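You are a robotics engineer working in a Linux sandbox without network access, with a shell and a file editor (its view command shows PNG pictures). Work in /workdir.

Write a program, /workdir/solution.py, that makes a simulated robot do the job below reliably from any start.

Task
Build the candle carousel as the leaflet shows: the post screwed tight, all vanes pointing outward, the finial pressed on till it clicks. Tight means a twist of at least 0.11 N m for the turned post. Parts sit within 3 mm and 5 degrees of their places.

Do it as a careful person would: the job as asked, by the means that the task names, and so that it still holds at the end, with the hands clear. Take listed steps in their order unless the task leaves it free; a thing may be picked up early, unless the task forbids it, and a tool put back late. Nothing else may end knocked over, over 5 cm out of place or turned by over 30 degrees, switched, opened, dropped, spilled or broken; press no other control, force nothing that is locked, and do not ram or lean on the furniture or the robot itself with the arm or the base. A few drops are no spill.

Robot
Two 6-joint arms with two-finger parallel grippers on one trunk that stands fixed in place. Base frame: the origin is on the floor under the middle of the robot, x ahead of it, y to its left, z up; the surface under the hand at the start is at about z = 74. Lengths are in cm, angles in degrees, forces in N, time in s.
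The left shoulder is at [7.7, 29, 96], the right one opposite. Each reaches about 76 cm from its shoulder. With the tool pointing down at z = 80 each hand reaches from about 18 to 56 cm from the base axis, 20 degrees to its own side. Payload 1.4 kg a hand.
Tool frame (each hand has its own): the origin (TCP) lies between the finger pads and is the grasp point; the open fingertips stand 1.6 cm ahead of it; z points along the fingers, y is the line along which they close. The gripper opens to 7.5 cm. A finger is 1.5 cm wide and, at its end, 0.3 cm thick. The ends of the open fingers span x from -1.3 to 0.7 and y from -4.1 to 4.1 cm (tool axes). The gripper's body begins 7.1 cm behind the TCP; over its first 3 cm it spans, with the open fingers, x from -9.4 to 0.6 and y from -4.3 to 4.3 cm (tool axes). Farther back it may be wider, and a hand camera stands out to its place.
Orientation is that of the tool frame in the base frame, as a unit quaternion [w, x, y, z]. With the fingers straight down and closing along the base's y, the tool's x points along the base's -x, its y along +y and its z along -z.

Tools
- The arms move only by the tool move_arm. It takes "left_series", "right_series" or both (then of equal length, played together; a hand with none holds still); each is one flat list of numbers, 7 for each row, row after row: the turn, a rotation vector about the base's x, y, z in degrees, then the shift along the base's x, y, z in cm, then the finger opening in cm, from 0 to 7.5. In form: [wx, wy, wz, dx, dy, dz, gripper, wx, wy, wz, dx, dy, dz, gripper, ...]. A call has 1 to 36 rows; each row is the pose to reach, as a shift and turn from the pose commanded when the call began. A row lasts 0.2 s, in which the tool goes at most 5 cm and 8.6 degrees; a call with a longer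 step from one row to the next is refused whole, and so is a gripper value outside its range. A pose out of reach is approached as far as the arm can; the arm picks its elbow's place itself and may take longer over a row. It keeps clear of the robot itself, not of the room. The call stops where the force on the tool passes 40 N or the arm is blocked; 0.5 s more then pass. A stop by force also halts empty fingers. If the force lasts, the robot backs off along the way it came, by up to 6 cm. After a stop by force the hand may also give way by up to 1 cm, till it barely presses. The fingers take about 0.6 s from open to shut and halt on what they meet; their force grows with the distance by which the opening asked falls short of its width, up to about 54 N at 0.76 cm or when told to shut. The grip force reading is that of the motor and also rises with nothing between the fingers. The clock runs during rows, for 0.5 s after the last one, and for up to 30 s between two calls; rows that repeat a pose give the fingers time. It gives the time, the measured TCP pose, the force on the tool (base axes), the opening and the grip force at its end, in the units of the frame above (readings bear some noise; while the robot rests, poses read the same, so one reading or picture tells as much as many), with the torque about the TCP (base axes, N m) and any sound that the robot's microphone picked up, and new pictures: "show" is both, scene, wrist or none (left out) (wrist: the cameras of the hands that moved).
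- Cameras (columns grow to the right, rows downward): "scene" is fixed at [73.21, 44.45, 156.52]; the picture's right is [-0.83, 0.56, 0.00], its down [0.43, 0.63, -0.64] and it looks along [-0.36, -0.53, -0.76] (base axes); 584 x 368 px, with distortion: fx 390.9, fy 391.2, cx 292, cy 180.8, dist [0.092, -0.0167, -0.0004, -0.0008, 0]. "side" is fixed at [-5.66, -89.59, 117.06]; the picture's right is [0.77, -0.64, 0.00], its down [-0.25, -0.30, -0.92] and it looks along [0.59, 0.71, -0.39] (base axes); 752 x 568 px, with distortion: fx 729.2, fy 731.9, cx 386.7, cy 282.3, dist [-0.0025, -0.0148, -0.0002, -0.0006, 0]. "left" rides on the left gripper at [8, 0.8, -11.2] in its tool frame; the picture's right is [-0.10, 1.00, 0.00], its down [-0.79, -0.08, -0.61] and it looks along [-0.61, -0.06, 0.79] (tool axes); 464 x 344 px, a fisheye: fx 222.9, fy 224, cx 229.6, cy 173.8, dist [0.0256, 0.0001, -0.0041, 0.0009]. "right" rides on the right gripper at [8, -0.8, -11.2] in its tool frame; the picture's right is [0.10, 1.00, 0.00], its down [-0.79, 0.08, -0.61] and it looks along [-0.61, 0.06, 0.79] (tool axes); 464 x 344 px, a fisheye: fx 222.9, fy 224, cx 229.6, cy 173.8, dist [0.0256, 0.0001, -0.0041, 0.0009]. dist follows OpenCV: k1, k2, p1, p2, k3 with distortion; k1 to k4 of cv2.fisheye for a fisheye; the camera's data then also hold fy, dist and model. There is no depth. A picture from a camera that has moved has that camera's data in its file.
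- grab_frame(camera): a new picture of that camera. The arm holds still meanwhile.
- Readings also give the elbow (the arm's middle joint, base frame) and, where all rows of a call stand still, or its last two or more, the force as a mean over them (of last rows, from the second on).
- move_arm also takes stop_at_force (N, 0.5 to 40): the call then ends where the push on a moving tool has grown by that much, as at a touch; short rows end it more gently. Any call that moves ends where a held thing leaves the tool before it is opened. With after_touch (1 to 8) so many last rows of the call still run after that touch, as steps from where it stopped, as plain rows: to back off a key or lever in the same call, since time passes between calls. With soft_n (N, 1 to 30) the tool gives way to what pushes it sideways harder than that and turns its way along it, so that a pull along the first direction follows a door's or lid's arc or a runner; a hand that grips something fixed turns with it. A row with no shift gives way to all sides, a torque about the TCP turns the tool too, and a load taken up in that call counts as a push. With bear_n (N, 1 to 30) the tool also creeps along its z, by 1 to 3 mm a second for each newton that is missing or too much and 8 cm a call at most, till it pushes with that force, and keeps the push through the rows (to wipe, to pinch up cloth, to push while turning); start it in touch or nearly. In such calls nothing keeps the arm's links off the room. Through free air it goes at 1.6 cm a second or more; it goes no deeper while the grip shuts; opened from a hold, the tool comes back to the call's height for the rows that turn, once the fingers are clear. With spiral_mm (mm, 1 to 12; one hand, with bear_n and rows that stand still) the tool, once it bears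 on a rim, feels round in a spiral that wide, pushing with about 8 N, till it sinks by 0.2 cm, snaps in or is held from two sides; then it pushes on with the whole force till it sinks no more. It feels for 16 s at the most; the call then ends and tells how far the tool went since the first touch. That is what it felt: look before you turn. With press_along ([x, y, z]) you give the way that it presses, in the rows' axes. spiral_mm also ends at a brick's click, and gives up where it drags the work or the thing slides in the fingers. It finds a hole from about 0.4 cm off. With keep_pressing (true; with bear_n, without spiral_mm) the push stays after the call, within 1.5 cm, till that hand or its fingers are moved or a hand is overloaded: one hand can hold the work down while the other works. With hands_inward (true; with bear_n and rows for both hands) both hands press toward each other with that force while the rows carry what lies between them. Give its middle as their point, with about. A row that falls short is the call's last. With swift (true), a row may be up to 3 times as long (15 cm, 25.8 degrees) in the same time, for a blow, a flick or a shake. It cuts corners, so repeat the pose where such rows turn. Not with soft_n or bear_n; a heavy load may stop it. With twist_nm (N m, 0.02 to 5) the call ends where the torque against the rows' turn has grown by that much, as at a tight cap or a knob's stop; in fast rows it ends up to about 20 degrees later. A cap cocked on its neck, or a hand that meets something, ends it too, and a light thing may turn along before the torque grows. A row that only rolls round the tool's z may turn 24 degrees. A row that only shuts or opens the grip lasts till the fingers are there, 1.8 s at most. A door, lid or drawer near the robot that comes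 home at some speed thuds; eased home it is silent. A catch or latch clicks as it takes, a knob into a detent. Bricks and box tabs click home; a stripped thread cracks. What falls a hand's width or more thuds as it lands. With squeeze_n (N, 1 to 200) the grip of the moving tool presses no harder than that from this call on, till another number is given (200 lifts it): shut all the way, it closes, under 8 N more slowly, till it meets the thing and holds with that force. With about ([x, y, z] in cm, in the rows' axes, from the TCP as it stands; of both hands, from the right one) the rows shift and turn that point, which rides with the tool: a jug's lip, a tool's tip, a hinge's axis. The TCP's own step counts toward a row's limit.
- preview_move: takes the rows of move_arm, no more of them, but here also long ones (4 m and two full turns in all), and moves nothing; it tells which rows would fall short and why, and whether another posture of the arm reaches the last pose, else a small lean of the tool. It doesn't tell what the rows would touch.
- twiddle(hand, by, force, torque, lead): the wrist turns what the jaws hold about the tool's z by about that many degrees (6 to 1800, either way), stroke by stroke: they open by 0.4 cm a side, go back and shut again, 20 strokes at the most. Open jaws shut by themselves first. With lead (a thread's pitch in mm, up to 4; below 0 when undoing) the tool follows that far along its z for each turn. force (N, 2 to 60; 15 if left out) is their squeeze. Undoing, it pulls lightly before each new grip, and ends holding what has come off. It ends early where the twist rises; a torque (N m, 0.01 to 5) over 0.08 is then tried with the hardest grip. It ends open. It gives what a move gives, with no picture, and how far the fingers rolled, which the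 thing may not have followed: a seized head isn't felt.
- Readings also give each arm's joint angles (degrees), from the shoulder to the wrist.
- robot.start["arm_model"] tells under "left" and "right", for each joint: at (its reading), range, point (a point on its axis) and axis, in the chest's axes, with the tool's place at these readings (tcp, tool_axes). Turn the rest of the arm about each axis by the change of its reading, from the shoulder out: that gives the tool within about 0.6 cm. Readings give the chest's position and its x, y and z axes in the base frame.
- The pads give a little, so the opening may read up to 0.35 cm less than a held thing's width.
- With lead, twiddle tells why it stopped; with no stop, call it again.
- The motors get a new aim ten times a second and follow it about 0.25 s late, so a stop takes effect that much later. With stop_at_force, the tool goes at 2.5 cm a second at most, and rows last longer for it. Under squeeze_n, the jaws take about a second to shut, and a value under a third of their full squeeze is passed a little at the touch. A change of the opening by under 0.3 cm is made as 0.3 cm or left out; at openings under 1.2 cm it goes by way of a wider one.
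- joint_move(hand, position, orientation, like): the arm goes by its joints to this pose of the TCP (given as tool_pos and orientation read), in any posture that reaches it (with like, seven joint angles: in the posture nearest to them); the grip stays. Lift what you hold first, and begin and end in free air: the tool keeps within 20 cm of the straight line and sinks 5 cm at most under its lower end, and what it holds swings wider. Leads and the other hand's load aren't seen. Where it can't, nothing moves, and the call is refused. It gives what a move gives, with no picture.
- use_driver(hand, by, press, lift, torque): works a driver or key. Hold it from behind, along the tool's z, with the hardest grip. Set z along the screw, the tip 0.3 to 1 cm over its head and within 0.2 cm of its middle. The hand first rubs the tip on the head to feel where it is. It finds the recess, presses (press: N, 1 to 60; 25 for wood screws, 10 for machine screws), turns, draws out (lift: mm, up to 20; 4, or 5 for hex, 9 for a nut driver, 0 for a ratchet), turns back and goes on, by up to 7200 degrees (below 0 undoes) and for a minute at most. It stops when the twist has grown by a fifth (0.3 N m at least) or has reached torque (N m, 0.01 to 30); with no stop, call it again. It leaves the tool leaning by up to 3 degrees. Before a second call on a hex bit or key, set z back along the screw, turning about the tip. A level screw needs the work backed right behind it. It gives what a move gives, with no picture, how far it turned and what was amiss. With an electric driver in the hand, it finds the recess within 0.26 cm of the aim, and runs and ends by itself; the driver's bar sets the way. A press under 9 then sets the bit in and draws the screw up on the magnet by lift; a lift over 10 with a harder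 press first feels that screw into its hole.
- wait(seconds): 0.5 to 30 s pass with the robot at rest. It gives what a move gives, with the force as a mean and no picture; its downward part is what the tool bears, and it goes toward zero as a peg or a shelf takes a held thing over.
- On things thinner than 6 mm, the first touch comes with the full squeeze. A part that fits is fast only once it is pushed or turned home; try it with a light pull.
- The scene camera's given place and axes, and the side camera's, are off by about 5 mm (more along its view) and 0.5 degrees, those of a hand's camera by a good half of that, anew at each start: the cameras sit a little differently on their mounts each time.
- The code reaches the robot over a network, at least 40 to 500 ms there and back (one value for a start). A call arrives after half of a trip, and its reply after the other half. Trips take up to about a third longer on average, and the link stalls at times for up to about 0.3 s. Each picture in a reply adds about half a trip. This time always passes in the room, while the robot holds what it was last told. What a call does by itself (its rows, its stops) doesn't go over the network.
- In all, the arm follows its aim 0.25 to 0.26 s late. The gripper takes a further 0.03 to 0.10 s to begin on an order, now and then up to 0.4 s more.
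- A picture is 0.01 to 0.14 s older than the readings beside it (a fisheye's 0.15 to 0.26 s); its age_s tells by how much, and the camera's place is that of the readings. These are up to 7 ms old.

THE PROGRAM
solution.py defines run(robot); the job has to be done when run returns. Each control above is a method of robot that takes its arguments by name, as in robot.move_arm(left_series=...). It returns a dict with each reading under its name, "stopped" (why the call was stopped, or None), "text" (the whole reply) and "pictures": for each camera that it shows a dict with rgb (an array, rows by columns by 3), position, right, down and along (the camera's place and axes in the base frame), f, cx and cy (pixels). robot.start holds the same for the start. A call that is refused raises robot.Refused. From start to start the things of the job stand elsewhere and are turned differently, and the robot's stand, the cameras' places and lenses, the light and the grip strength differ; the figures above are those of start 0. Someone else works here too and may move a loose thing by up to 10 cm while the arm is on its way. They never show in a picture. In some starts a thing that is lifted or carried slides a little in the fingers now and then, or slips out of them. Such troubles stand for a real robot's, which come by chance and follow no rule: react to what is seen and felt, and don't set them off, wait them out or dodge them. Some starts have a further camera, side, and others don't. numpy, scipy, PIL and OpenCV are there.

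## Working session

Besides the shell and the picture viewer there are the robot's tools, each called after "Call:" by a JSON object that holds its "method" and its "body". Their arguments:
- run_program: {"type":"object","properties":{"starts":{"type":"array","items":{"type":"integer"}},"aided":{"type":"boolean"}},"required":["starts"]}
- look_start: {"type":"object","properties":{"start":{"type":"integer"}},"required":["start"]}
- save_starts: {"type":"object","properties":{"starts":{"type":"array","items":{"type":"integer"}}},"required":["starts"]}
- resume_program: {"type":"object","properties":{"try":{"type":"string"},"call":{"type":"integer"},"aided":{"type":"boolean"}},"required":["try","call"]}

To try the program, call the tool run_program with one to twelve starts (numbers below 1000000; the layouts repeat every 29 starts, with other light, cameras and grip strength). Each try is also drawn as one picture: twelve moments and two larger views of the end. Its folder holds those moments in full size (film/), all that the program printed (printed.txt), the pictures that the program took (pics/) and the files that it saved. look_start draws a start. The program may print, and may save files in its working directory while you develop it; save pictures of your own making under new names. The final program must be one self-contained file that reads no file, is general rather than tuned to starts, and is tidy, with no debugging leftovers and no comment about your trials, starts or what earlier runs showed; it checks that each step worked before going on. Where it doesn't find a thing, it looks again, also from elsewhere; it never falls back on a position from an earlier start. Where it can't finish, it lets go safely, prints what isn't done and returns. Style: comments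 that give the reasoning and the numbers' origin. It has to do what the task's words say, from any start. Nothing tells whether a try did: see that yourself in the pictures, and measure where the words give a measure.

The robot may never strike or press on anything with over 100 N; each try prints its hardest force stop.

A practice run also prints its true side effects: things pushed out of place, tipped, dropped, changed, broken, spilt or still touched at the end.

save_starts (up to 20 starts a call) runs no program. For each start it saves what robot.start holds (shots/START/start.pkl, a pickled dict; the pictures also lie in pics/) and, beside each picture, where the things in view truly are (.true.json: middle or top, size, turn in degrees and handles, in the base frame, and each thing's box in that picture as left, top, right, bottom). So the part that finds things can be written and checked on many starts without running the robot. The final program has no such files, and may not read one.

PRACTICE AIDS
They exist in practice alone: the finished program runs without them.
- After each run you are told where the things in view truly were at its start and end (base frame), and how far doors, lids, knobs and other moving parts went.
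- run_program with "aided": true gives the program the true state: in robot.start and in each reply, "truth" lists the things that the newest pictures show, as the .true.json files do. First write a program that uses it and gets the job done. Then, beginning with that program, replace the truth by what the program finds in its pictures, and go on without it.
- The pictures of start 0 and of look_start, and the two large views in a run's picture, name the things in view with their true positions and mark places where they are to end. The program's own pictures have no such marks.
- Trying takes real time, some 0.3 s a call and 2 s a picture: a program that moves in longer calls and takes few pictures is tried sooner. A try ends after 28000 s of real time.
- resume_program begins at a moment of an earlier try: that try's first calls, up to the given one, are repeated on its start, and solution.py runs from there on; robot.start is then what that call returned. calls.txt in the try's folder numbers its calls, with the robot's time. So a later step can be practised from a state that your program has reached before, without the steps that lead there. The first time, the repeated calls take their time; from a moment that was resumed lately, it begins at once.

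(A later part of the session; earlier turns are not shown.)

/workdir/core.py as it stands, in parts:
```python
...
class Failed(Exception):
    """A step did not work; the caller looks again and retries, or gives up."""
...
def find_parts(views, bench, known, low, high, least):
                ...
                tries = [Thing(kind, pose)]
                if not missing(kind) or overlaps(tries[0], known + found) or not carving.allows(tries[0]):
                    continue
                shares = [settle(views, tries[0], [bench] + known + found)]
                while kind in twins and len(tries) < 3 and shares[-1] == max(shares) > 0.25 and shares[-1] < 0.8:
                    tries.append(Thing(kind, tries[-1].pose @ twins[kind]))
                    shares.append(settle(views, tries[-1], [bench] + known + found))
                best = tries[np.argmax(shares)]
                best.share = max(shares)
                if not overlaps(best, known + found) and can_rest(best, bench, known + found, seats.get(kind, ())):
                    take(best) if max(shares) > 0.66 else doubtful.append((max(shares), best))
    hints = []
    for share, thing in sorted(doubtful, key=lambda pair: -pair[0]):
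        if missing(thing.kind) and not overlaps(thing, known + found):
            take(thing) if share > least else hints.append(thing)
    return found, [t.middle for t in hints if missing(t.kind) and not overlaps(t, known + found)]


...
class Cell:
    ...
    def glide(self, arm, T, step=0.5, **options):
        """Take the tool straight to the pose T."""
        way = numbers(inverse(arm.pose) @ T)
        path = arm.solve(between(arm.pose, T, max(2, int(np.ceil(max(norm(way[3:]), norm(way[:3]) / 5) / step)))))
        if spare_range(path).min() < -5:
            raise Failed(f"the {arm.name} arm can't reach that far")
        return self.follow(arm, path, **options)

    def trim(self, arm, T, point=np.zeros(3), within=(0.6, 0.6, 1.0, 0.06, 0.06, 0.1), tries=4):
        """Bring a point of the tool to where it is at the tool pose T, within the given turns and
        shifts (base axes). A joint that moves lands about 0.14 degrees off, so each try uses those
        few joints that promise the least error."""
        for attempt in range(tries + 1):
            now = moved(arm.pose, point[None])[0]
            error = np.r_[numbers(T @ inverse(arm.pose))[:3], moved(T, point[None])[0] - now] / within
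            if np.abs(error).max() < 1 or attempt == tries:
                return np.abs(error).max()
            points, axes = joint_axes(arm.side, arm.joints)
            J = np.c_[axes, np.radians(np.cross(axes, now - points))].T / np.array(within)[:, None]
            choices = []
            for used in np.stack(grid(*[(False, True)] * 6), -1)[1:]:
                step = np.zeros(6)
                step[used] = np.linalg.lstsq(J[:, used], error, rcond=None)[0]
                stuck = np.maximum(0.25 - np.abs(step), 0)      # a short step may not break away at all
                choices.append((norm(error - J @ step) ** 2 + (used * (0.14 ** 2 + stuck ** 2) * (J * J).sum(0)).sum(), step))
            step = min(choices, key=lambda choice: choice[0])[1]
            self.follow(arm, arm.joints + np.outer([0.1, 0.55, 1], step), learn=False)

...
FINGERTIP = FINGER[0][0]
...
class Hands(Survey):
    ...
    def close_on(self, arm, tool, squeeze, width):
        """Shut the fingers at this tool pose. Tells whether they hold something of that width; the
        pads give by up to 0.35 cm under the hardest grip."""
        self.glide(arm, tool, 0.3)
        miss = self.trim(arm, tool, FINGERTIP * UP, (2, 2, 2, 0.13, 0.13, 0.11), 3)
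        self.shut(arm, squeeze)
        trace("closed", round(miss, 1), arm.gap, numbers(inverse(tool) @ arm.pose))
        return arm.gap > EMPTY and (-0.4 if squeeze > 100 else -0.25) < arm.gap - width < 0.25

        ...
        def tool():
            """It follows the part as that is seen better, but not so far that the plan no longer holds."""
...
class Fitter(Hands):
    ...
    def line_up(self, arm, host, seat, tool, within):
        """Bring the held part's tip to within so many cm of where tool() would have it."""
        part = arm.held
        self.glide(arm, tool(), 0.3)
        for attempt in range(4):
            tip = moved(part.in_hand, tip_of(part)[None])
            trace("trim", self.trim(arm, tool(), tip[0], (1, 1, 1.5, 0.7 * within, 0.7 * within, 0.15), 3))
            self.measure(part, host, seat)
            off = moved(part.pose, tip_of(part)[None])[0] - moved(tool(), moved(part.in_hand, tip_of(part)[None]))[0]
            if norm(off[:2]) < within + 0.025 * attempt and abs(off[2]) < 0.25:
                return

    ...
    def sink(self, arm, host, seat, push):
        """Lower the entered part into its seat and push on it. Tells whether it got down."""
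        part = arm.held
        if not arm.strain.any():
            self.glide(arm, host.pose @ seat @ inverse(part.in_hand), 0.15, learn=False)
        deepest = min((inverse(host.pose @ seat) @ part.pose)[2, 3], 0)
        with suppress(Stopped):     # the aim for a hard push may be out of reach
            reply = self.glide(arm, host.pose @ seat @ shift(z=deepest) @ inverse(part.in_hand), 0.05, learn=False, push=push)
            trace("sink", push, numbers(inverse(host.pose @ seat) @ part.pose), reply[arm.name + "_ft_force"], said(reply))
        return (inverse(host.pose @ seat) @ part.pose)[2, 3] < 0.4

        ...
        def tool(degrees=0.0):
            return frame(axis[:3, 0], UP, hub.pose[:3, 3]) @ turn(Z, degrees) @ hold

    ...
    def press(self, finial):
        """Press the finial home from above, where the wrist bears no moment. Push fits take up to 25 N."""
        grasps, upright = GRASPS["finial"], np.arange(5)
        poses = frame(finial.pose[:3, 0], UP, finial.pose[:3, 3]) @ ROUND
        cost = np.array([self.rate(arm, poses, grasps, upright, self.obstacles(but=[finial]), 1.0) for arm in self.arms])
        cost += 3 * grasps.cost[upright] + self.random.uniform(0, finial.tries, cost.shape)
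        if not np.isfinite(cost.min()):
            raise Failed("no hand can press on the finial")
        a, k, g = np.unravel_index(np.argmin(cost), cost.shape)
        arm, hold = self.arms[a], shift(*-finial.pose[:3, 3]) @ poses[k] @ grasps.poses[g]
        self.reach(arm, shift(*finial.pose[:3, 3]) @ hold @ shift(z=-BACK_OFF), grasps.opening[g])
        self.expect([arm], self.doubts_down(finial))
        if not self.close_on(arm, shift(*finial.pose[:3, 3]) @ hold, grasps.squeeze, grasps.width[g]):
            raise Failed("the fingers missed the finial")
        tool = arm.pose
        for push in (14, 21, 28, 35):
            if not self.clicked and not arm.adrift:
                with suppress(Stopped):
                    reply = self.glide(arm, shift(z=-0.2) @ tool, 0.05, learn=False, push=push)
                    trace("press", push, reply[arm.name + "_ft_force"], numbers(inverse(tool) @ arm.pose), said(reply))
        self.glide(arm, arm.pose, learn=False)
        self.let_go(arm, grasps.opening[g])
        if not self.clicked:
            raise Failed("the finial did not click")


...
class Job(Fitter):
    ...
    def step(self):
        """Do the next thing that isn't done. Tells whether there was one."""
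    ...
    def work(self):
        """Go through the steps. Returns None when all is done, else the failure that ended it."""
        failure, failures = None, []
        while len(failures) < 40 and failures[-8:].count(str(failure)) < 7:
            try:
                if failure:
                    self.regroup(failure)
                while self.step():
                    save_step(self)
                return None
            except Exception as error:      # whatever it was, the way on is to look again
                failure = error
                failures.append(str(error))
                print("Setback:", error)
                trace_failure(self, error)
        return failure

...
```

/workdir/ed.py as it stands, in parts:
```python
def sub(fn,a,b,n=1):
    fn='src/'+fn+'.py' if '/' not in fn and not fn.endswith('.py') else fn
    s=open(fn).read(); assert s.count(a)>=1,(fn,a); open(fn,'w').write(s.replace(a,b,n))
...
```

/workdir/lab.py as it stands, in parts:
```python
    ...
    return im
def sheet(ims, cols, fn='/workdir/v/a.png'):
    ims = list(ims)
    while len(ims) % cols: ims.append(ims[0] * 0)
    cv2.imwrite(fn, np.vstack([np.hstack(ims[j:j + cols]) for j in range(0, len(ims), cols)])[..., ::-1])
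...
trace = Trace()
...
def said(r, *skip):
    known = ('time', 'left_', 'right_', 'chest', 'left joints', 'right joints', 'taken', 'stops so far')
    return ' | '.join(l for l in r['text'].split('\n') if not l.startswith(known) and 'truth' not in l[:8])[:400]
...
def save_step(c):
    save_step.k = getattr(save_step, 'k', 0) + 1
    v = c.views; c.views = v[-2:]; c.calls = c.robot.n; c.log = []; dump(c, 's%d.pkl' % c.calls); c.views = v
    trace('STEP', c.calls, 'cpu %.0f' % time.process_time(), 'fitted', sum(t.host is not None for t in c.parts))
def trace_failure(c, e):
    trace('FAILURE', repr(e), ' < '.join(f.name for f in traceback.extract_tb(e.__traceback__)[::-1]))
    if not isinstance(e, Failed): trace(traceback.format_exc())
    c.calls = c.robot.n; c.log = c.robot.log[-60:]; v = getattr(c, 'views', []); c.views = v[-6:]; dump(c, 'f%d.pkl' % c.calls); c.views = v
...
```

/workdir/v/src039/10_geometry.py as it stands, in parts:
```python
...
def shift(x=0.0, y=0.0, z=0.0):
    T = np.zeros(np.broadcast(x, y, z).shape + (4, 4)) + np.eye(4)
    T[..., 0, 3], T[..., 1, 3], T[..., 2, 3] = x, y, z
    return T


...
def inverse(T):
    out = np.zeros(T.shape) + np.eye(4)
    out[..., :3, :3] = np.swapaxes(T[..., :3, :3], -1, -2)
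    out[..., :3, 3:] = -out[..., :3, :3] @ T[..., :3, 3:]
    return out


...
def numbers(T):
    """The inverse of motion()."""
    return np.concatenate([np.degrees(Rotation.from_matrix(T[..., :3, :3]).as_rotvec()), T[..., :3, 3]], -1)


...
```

```bash
cd /workdir && cat > /tmp/e.py <<'EOF'
import sys; sys.path.insert(0,'/workdir')
from ed import *
sub('55_search', "                best.share = max(shares)\n", "")
sub('80_hands', "miss = self.trim(arm, tool, FINGERTIP", "self.trim(arm, tool, FINGERTIP")
sub('80_hands', 'trace("closed", round(miss, 1), arm.gap', 'trace("closed", arm.gap')
sub('85_fit', 'trace("trim", self.trim(arm, tool(), tip[0], (1, 1, 1.5, 0.7 * within, 0.7 * within, 0.15), 3))', 'self.trim(arm, tool(), tip[0], (1, 1, 1.5, 0.7 * within, 0.7 * within, 0.15), 3)')
sub('85_fit', 'reply = self.glide(arm, host.pose @ seat @ shift(z=deepest)', 'self.glide(arm, host.pose @ seat @ shift(z=deepest)')
sub('85_fit', 'trace("sink", push, numbers(inverse(host.pose @ seat) @ part.pose), reply[arm.name + "_ft_force"], said(reply))', 'trace("sink", push, numbers(inverse(host.pose @ seat) @ part.pose), self.robot.log[-1][3][arm.name + "_ft_force"], said(self.robot.log[-1][3]))')
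sub('87_turn', 'reply = self.glide(arm, shift(z=-0.2) @ tool', 'self.glide(arm, shift(z=-0.2) @ tool')
sub('87_turn', 'trace("press", push, reply[arm.name + "_ft_force"], numbers(inverse(tool) @ arm.pose), said(reply))', 'trace("press", push, self.robot.log[-1][3][arm.name + "_ft_force"], numbers(inverse(tool) @ arm.pose), said(self.robot.log[-1][3]))')
sub('60_cell', "                return np.abs(error).max()\n", "                return\n")
sub('90_job', """                while self.step():
                    save_step(self)
                return None
""", """                    failure = None
                if not self.step():
                    return None
                save_step(self)
""")
EOF
grep -n "\.share\b" src/*.py t*.py | head; sed -n 1,30p src/10_geometry.py; cat src/70_survey.py
```

```text
src/55_search.py:225:                best.share = max(shares)
t63.py:9:            vs=telling_views(c.views,t,Solids.join(o.solids() for o in c.things() if o is not t),6); print(s,t.kind,t.middle,t.share,len(vs))
from contextlib import suppress
from functools import partial
from itertools import product

import cv2
import numpy as np
from scipy import ndimage
from scipy.sparse.csgraph import dijkstra
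from scipy.spatial import ConvexHull, KDTree
from scipy.spatial.distance import cdist
from scipy.spatial.transform import Rotation

TABLE = 74.0    # height of the bench, from the task; the calibration refers the arms to it
X, Y, Z = range(3)
UP = np.array([0.0, 0.0, 1.0])


class Failed(Exception):
    """A step did not work; the caller looks again and retries, or gives up."""


class Stopped(Failed):
    """The robot ended a move early."""


# ---------------------------------------------------------------------------------------------
# Poses: 4 x 4 matrices, in cm and degrees. Most helpers take whole stacks of them.
# ---------------------------------------------------------------------------------------------

def norm(v):


# ---------------------------------------------------------------------------------------------
# The survey: find the bench, calibrate the arms on it, then find the parts.
# ---------------------------------------------------------------------------------------------

def find_bench(views):
    """The bench's pose to a cm or two, from its racks against the mat, in uncalibrated pictures."""
    xs, ys = np.arange(5, 80, 0.5), np.arange(-80, 80, 0.5)
    px, py = np.meshgrid(np.arange(-3, 26, 0.5), np.arange(-48, 48, 0.5), indexing="ij")
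    outside = np.min([np.maximum(np.abs(px - T[0, 3]) - half_x, np.abs(py - T[1, 3]) - half_y)
                      for T, half_x, half_y, _ in RACKS], 0)
    wood, mat = (outside < 0) | (px < -1), ((outside > 1) & (outside < 4)) | ((px > 1.5) & (px < 4))
    pattern = (wood / wood.sum() - mat / mat.sum()).astype(np.float32)
    total = 0
    for view in views:
        rgb, seen = view.colours(box(xs, ys, (TABLE + 1,)))
        plan = (seen * np.where(is_mat(rgb), -1, 1)).reshape(len(xs), len(ys)).astype(np.float32)
        total = total + cv2.dilate(cv2.matchTemplate(plan, pattern, cv2.TM_CCORR), np.ones((5, 5)))
    i, j = np.unravel_index(np.argmax(cv2.GaussianBlur(total, (0, 0), 2)), total.shape)
    return shift(xs[i] - px[0, 0], ys[j] - py[0, 0], TABLE)


def find_leaflet(views, bench):
    """The leaflet's pose on the bench: the straight foot of a wide patch where no picture shows mat."""
    low, step = np.array([15, -75]), 0.5
    xs, ys = np.arange(low[0], 75, step), np.arange(low[1], 75, step)
    looks = [view.colours(moved(bench.pose, box(xs, ys, (0,)))) for view in views]
    mat = np.minimum(sum(seen & is_mat(rgb) for rgb, seen in looks) / 2, 1).reshape(len(xs), len(ys))
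    along, ends = np.linspace(-19, 19, 13), np.array([-1, 1])
    inside = np.vstack([box((0.5, 2), along, (0,)), box((1, 2.5, 4), (LEAFLET_HALF_WIDTH - 0.8) * ends, (0,))])
    outside = np.vstack([box((-0.5, -2), along, (0,)), box((1, 2.5, 4), (LEAFLET_HALF_WIDTH + 0.8) * ends, (0,))])
    best = (-np.inf, None)
    for yaw in range(-25, 26):
        poses = shift(*grid(np.arange(32, 52, step), np.arange(-40, 40, step))) @ turn(Z, yaw)
        cells = np.rint((moved(poses, np.vstack([inside, outside]))[..., :2] - low) / step).astype(int)
        score = mat[cells[..., 0], cells[..., 1]] @ np.repeat([-1, 1], len(inside))
        best = max(best, (score.max(), poses[np.argmax(score)]), key=lambda pair: pair[0])
    return best[1]


def swing_onto(view, bench):
    """Turn an uncalibrated camera, by up to 8 degrees each way, till the racks' outline has mat outside it."""
    P, uv, normal, outer = view.outline(bench, bench.solids())
    if outer.sum() < 20:
        return
    P, normal = P[outer], normal[outer]
    # The bench's front edge is the one outline that has its mat on the inside.
    sign = np.where(moved(inverse(bench.pose) @ view.pose, P)[:, 0] < 1, -1, 1)
    across = 4 * unit(view.slopes(P, normal)) * (sign * norm(P) / view.focal[0])[:, None]
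    mat = cv2.GaussianBlur(is_mat(view.image.astype(np.float32)).astype(np.float32), (0, 0), 2)
    turns = np.stack(grid(np.arange(-7, 7.1), np.arange(-7, 7.1), np.arange(-8, 8.1, 2), 0, 0, 0), -1)
    sides = []
    for side in (P + across, P - across):
        uv = view.project(moved(motion(-turns), side[::2])).astype(np.float32)
        sides.append(cv2.remap(mat, uv[..., 0], uv[..., 1], cv2.INTER_NEAREST, borderMode=cv2.BORDER_REPLICATE))
    view.slip = turns[np.argmax((sides[0] - sides[1]).mean(1) - 0.001 * (turns ** 2).sum(1))]
    view.place()


class Survey(Cell):
    last_seen = None    # where to begin the search for a part that is missing

    def calibrate(self, reaches, camera_doubt=CAMERA_DOUBT):
        doubts = {self.bench: np.array([1e-3, 1e-3, 0.5, 3, 3, 1e-3])}
        doubts.update({t: t.doubt for t in self.parts})
        adjust(self.views, doubts, self.things(), reaches, beliefs=self.beliefs, camera_doubt=camera_doubt)

    def sweep(self, points, known, count, distance):
        for _ in range(count):
            for arm in self.arms:
                arm.fix = np.eye(4)
                if arm.held is None and self.viewpoint(arm, points, known, distance):
                    self.views.append(self.snap(arm))

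    def lock_on(self):
        """Find the bench and calibrate both arms on its racks."""
        for arm in self.arms:
            self.rest(arm)
        self.views = []
        points = box(np.arange(30, 56, 6), np.arange(-54, 55, 6), (TABLE,))
        known = np.zeros((len(points), 3, 3))
        for _ in range(3):
            self.bench = None
            self.sweep(points, known, 4, (24, 32))
            self.beliefs = {arm: seat_from_fingers([v for v in self.views if v.arm is arm]) for arm in self.arms}
            for view in self.views:
                view.arm.errors, view.slip = self.beliefs[view.arm][0].copy(), np.zeros(6)
                view.place()
            self.bench = Bench("bench", find_bench(self.views))
            for view in self.views:
                swing_onto(view, self.bench)
            for turn_doubt, reach in ((3, 8), (1.5, 6), (0.8, 5), (0.4, 4)):
                self.calibrate([reach] * 2, CAMERA_DOUBT * turn_doubt / CAMERA_DOUBT[0])
            for view in self.views:     # one that locked on wrongly starts afresh from the common fit
                view.slip = np.zeros(6)
            self.calibrate([8, 5, 3, 2])
            shares = [support([v for v in self.views if v.arm is arm], self.bench, self.bench.solids())[0] for arm in self.arms]
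            if min(shares) > 0.45:
                self.bench.leaflet = find_leaflet(self.views, self.bench)
                return
        self.bench = None
        raise Failed("the bench with its racks was not found")

    def bench_points(self, spacing, z=1.0):
        """Points over the bench that an arm can reach."""
        points = moved(self.bench.pose, box(np.arange(0, 58, spacing), np.arange(-63, 64, spacing), (z,)))
        near = cdist(points[:, :2], [(6, 30), (6, -30)]).min(1) < 76
        return points[near & (self.bench.furniture().clearance(spheres(points)[:, None]) > 0)]

    def missing(self):
        return [kind for kind, count in COUNTS.items() if sum(t.kind == kind for t in self.parts) < count]

    def search(self, centre=None, radius=14):
        """Look for the missing parts round a place, or all over the bench."""
        low, high = self.bench.pose[:2, 3] + (-9, -BENCH_HALF_WIDTH), self.bench.pose[:2, 3] + (55, BENCH_HALF_WIDTH)
        points = self.bench_points(6 if centre is None else 3)
        if centre is not None:
            low, high = np.maximum(low, centre[:2] - radius - 6), np.minimum(high, centre[:2] + radius + 6)
            points = points[np.argsort(norm(points[:, :2] - centre[:2]))[:int(radius ** 2 / 3)]]
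        # Till they are found, the whole layer that they may fill is kept clear of.
        height = 8.5 if "taper" in self.missing() else 5.5
        if "base" in self.missing():
            height = max([height] + [t.middle[2] + t.shape.size - t.line()[-1].pose[2, 3] for t in self.parts if t.host])
        self.clutter = Solids.around(box(*zip(low, high), (TABLE, TABLE + height)))
        known, first = np.zeros((len(points), 3, 3)), not self.parts
        if first:
            known = self.in_sight(np.array([view.pose for view in self.views]), points).sum(0)
        else:
            self.views = []
        try:
            self.sweep(points, known, (7 if centre is None else 4), np.add((12, 22), max(height, 4 + 4 * (centre is None))))
        finally:
            self.clutter = Solids.around()
        return self.make_out(low, high, first)

    def make_out(self, low, high, first):
        """Find parts in the views. Those that show clearly serve as marks to place the cameras better
        for the rest. Returns places that are worth a closer look."""
        hints = []
        for least in (0.58, 0.54, 0.48):
            if first:
                self.calibrate([8, 5, 3, 2])
            for view in self.views * (not first):
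                adjust([view], {}, self.things(), [5, 3, 2], self.things())
            if not self.missing():
                break
            found, hints = find_parts(self.views, self.bench, [t for t in self.parts if t.in_hand is None], low, high, least)
            for thing, seat in product(found, self.bench.pose @ TAPER_RACK_SEATS):
                if thing.kind == "taper" and thing.tilt < 6 and norm(thing.middle - seat[:3, 3] - thing.shape.middle) < 0.6:
                    thing.pose = thing.anchor = seat    # the rack tells its place better than the pictures do
            for thing in found:
                thing.tries = self.tries.pop(thing.kind, 0)
            self.parts += found
            trace("found", len(found), [(t.kind, np.round(t.middle, 1), round(t.tilt)) for t in found[:3]], "missing", self.missing(), np.round(hints[:3]).tolist())
        return hints

    def recover(self, centre=None):
        """Find whatever is missing: near where it was, then anywhere, then where something seemed to be."""
        places = [] if centre is None else [centre]
        for _ in range(6):
            if not self.missing():
                return
            if places:
                centre = places.pop(0)
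                places = [place for place in places if norm(place - centre) > 8]
                self.search(centre)
            else:
                places = self.search()[:4]
        if self.missing():
            raise Failed("not found: " + ", ".join(self.missing()))

    def survey(self):
        self.parts = []
        self.lock_on()
        hints = self.search()
        self.last_seen = hints[0] if hints else None
```

```bash
cd /workdir && cat >> /tmp/e.py <<'EOF'
sub('90_job', """        while len(failures) < 40 and failures[-8:].count(str(failure)) < 7:
            try:
""", """        for _ in range(200):    # a job without setbacks has about 30 steps
            try:
""")
sub('90_job', """                trace_failure(self, error)
        return failure
""", """                trace_failure(self, error)
                if len(failures) >= 40 or failures[-8:].count(str(error)) >= 7:
                    return error
        return Failed("the steps led in a circle")
""")
EOF
python3 /tmp/e.py && ./build.sh full && sed -n '/def work/,/def stand_clear/p' src/90_job.py && cat t61.py && OMP_NUM_THREADS=1 timeout 500 python3 t61.py 0 3 2>&1 | tail -30
```

```text
    def work(self):
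        """Go through the steps. Returns None when all is done, else the failure that ended it."""
        failure, failures = None, []
        for _ in range(200):    # a job without setbacks has about 30 steps
            try:
                if failure:
                    self.regroup(failure)
                    failure = None
                if not self.step():
                    return None
                save_step(self)
            except Exception as error:      # whatever it was, the way on is to look again
                failure = error
                failures.append(str(error))
                print("Setback:", error)
                trace_failure(self, error)
                if len(failures) >= 40 or failures[-8:].count(str(error)) >= 7:
                    return error
        return Failed("the steps led in a circle")

    def stand_clear(self):
from t10 import *
import lab; lab.trace.__class__.__call__=lambda *a:None
# dry run of the plans: choose() for every part, teleporting
for s in map(int,sys.argv[1:]):
    fn=f'v/det{s}.pkl'
    c=undump(fn if os.path.exists(fn) and os.path.getmtime(fn)>time.time()-86400 and True else sorted(glob.glob(f'runs/*_start{s}/survey.pkl'))[-1]); c.__class__=Job; t0=time.time()
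    for a in c.arms: a.fix=np.eye(4); a.lead=np.array([-FRICTION,FRICTION])
    for t in c.parts: t.tries=0
    c.clutter=Solids.around(); c.choose_site(); out=[]
    def plan(part,seats,rise,clear=False):
        txt=part.kind[:3]
        for _ in range(5):
            try: (arm,g,tw,slew),rest=c.choose(part,seats,rise,clear)
            except Blocked: c.current=part; dump(c,f'v/blk{s}{part.kind}.pkl'); return txt+f' BLOCKED{np.round(part.middle[:2])}'
            txt+=arm.name[0].upper()+(f'({slew})' if slew else '')
            if rest is None: return txt
            part.pose=rest[0]; part.anchor=None
            if clear: return txt+'~'
        return txt+' LOOP'
    for t in c.parts:
        if t.kind!='base' and norm((moved(t.pose,t.shape.marks)-c.site)[:,:2]).min()<12: out.append(plan(t,c.seats_at_site(t.kind),LIFT,True))
    b=c.the('base'); out.append(plan(b,c.seats_at_site('base'),LIFT)); b.pose=shift(*c.site)@turn(Z,c.random.uniform(0,90))
    for kind in ORDER:
        if kind=='vane':
            for _ in range(8):
                h=c.hemmed_in()
                if not h: break
                out.append('HEM'+plan(h[0],c.seats_at_site(h[0].kind),LIFT,True)); h[0].tries+='BLOCK' in out[-1]
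        for t in sorted([t for t in c.parts if t.kind==kind],key=lambda t:-t.middle[2]):
            pl=c.places(kind) if kind=='post' or c.the('post').host else []
            if not pl: continue
            poses=np.array([h.pose@x for h,x in pl]) if kind!='vane' else c.the('hub').pose@ROUND@HUB_HOLES[0]
            out.append(plan(t,poses,ENTRY[kind]+HOVER)); t.host,t.seat=pl[0]; t.anchor=None; carry_along(c.parts)
    print(s,np.round(c.site[:2]),round(time.time()-t0),' '.join(out),flush=True)
0 [36. -6.] 26 socR~ socL~ vanR~ basR posLR socL socR socR socL tapL tapL tapL tapL hubR vanR vanR vanR vanRR vanRR vanRR finR
3 [40.  5.] 27 vanL~ socL~ basR posLLL socL socL socL socL tapL tapL tapL tapL hubR vanR vanR vanL vanR vanRR vanRR finRR
```

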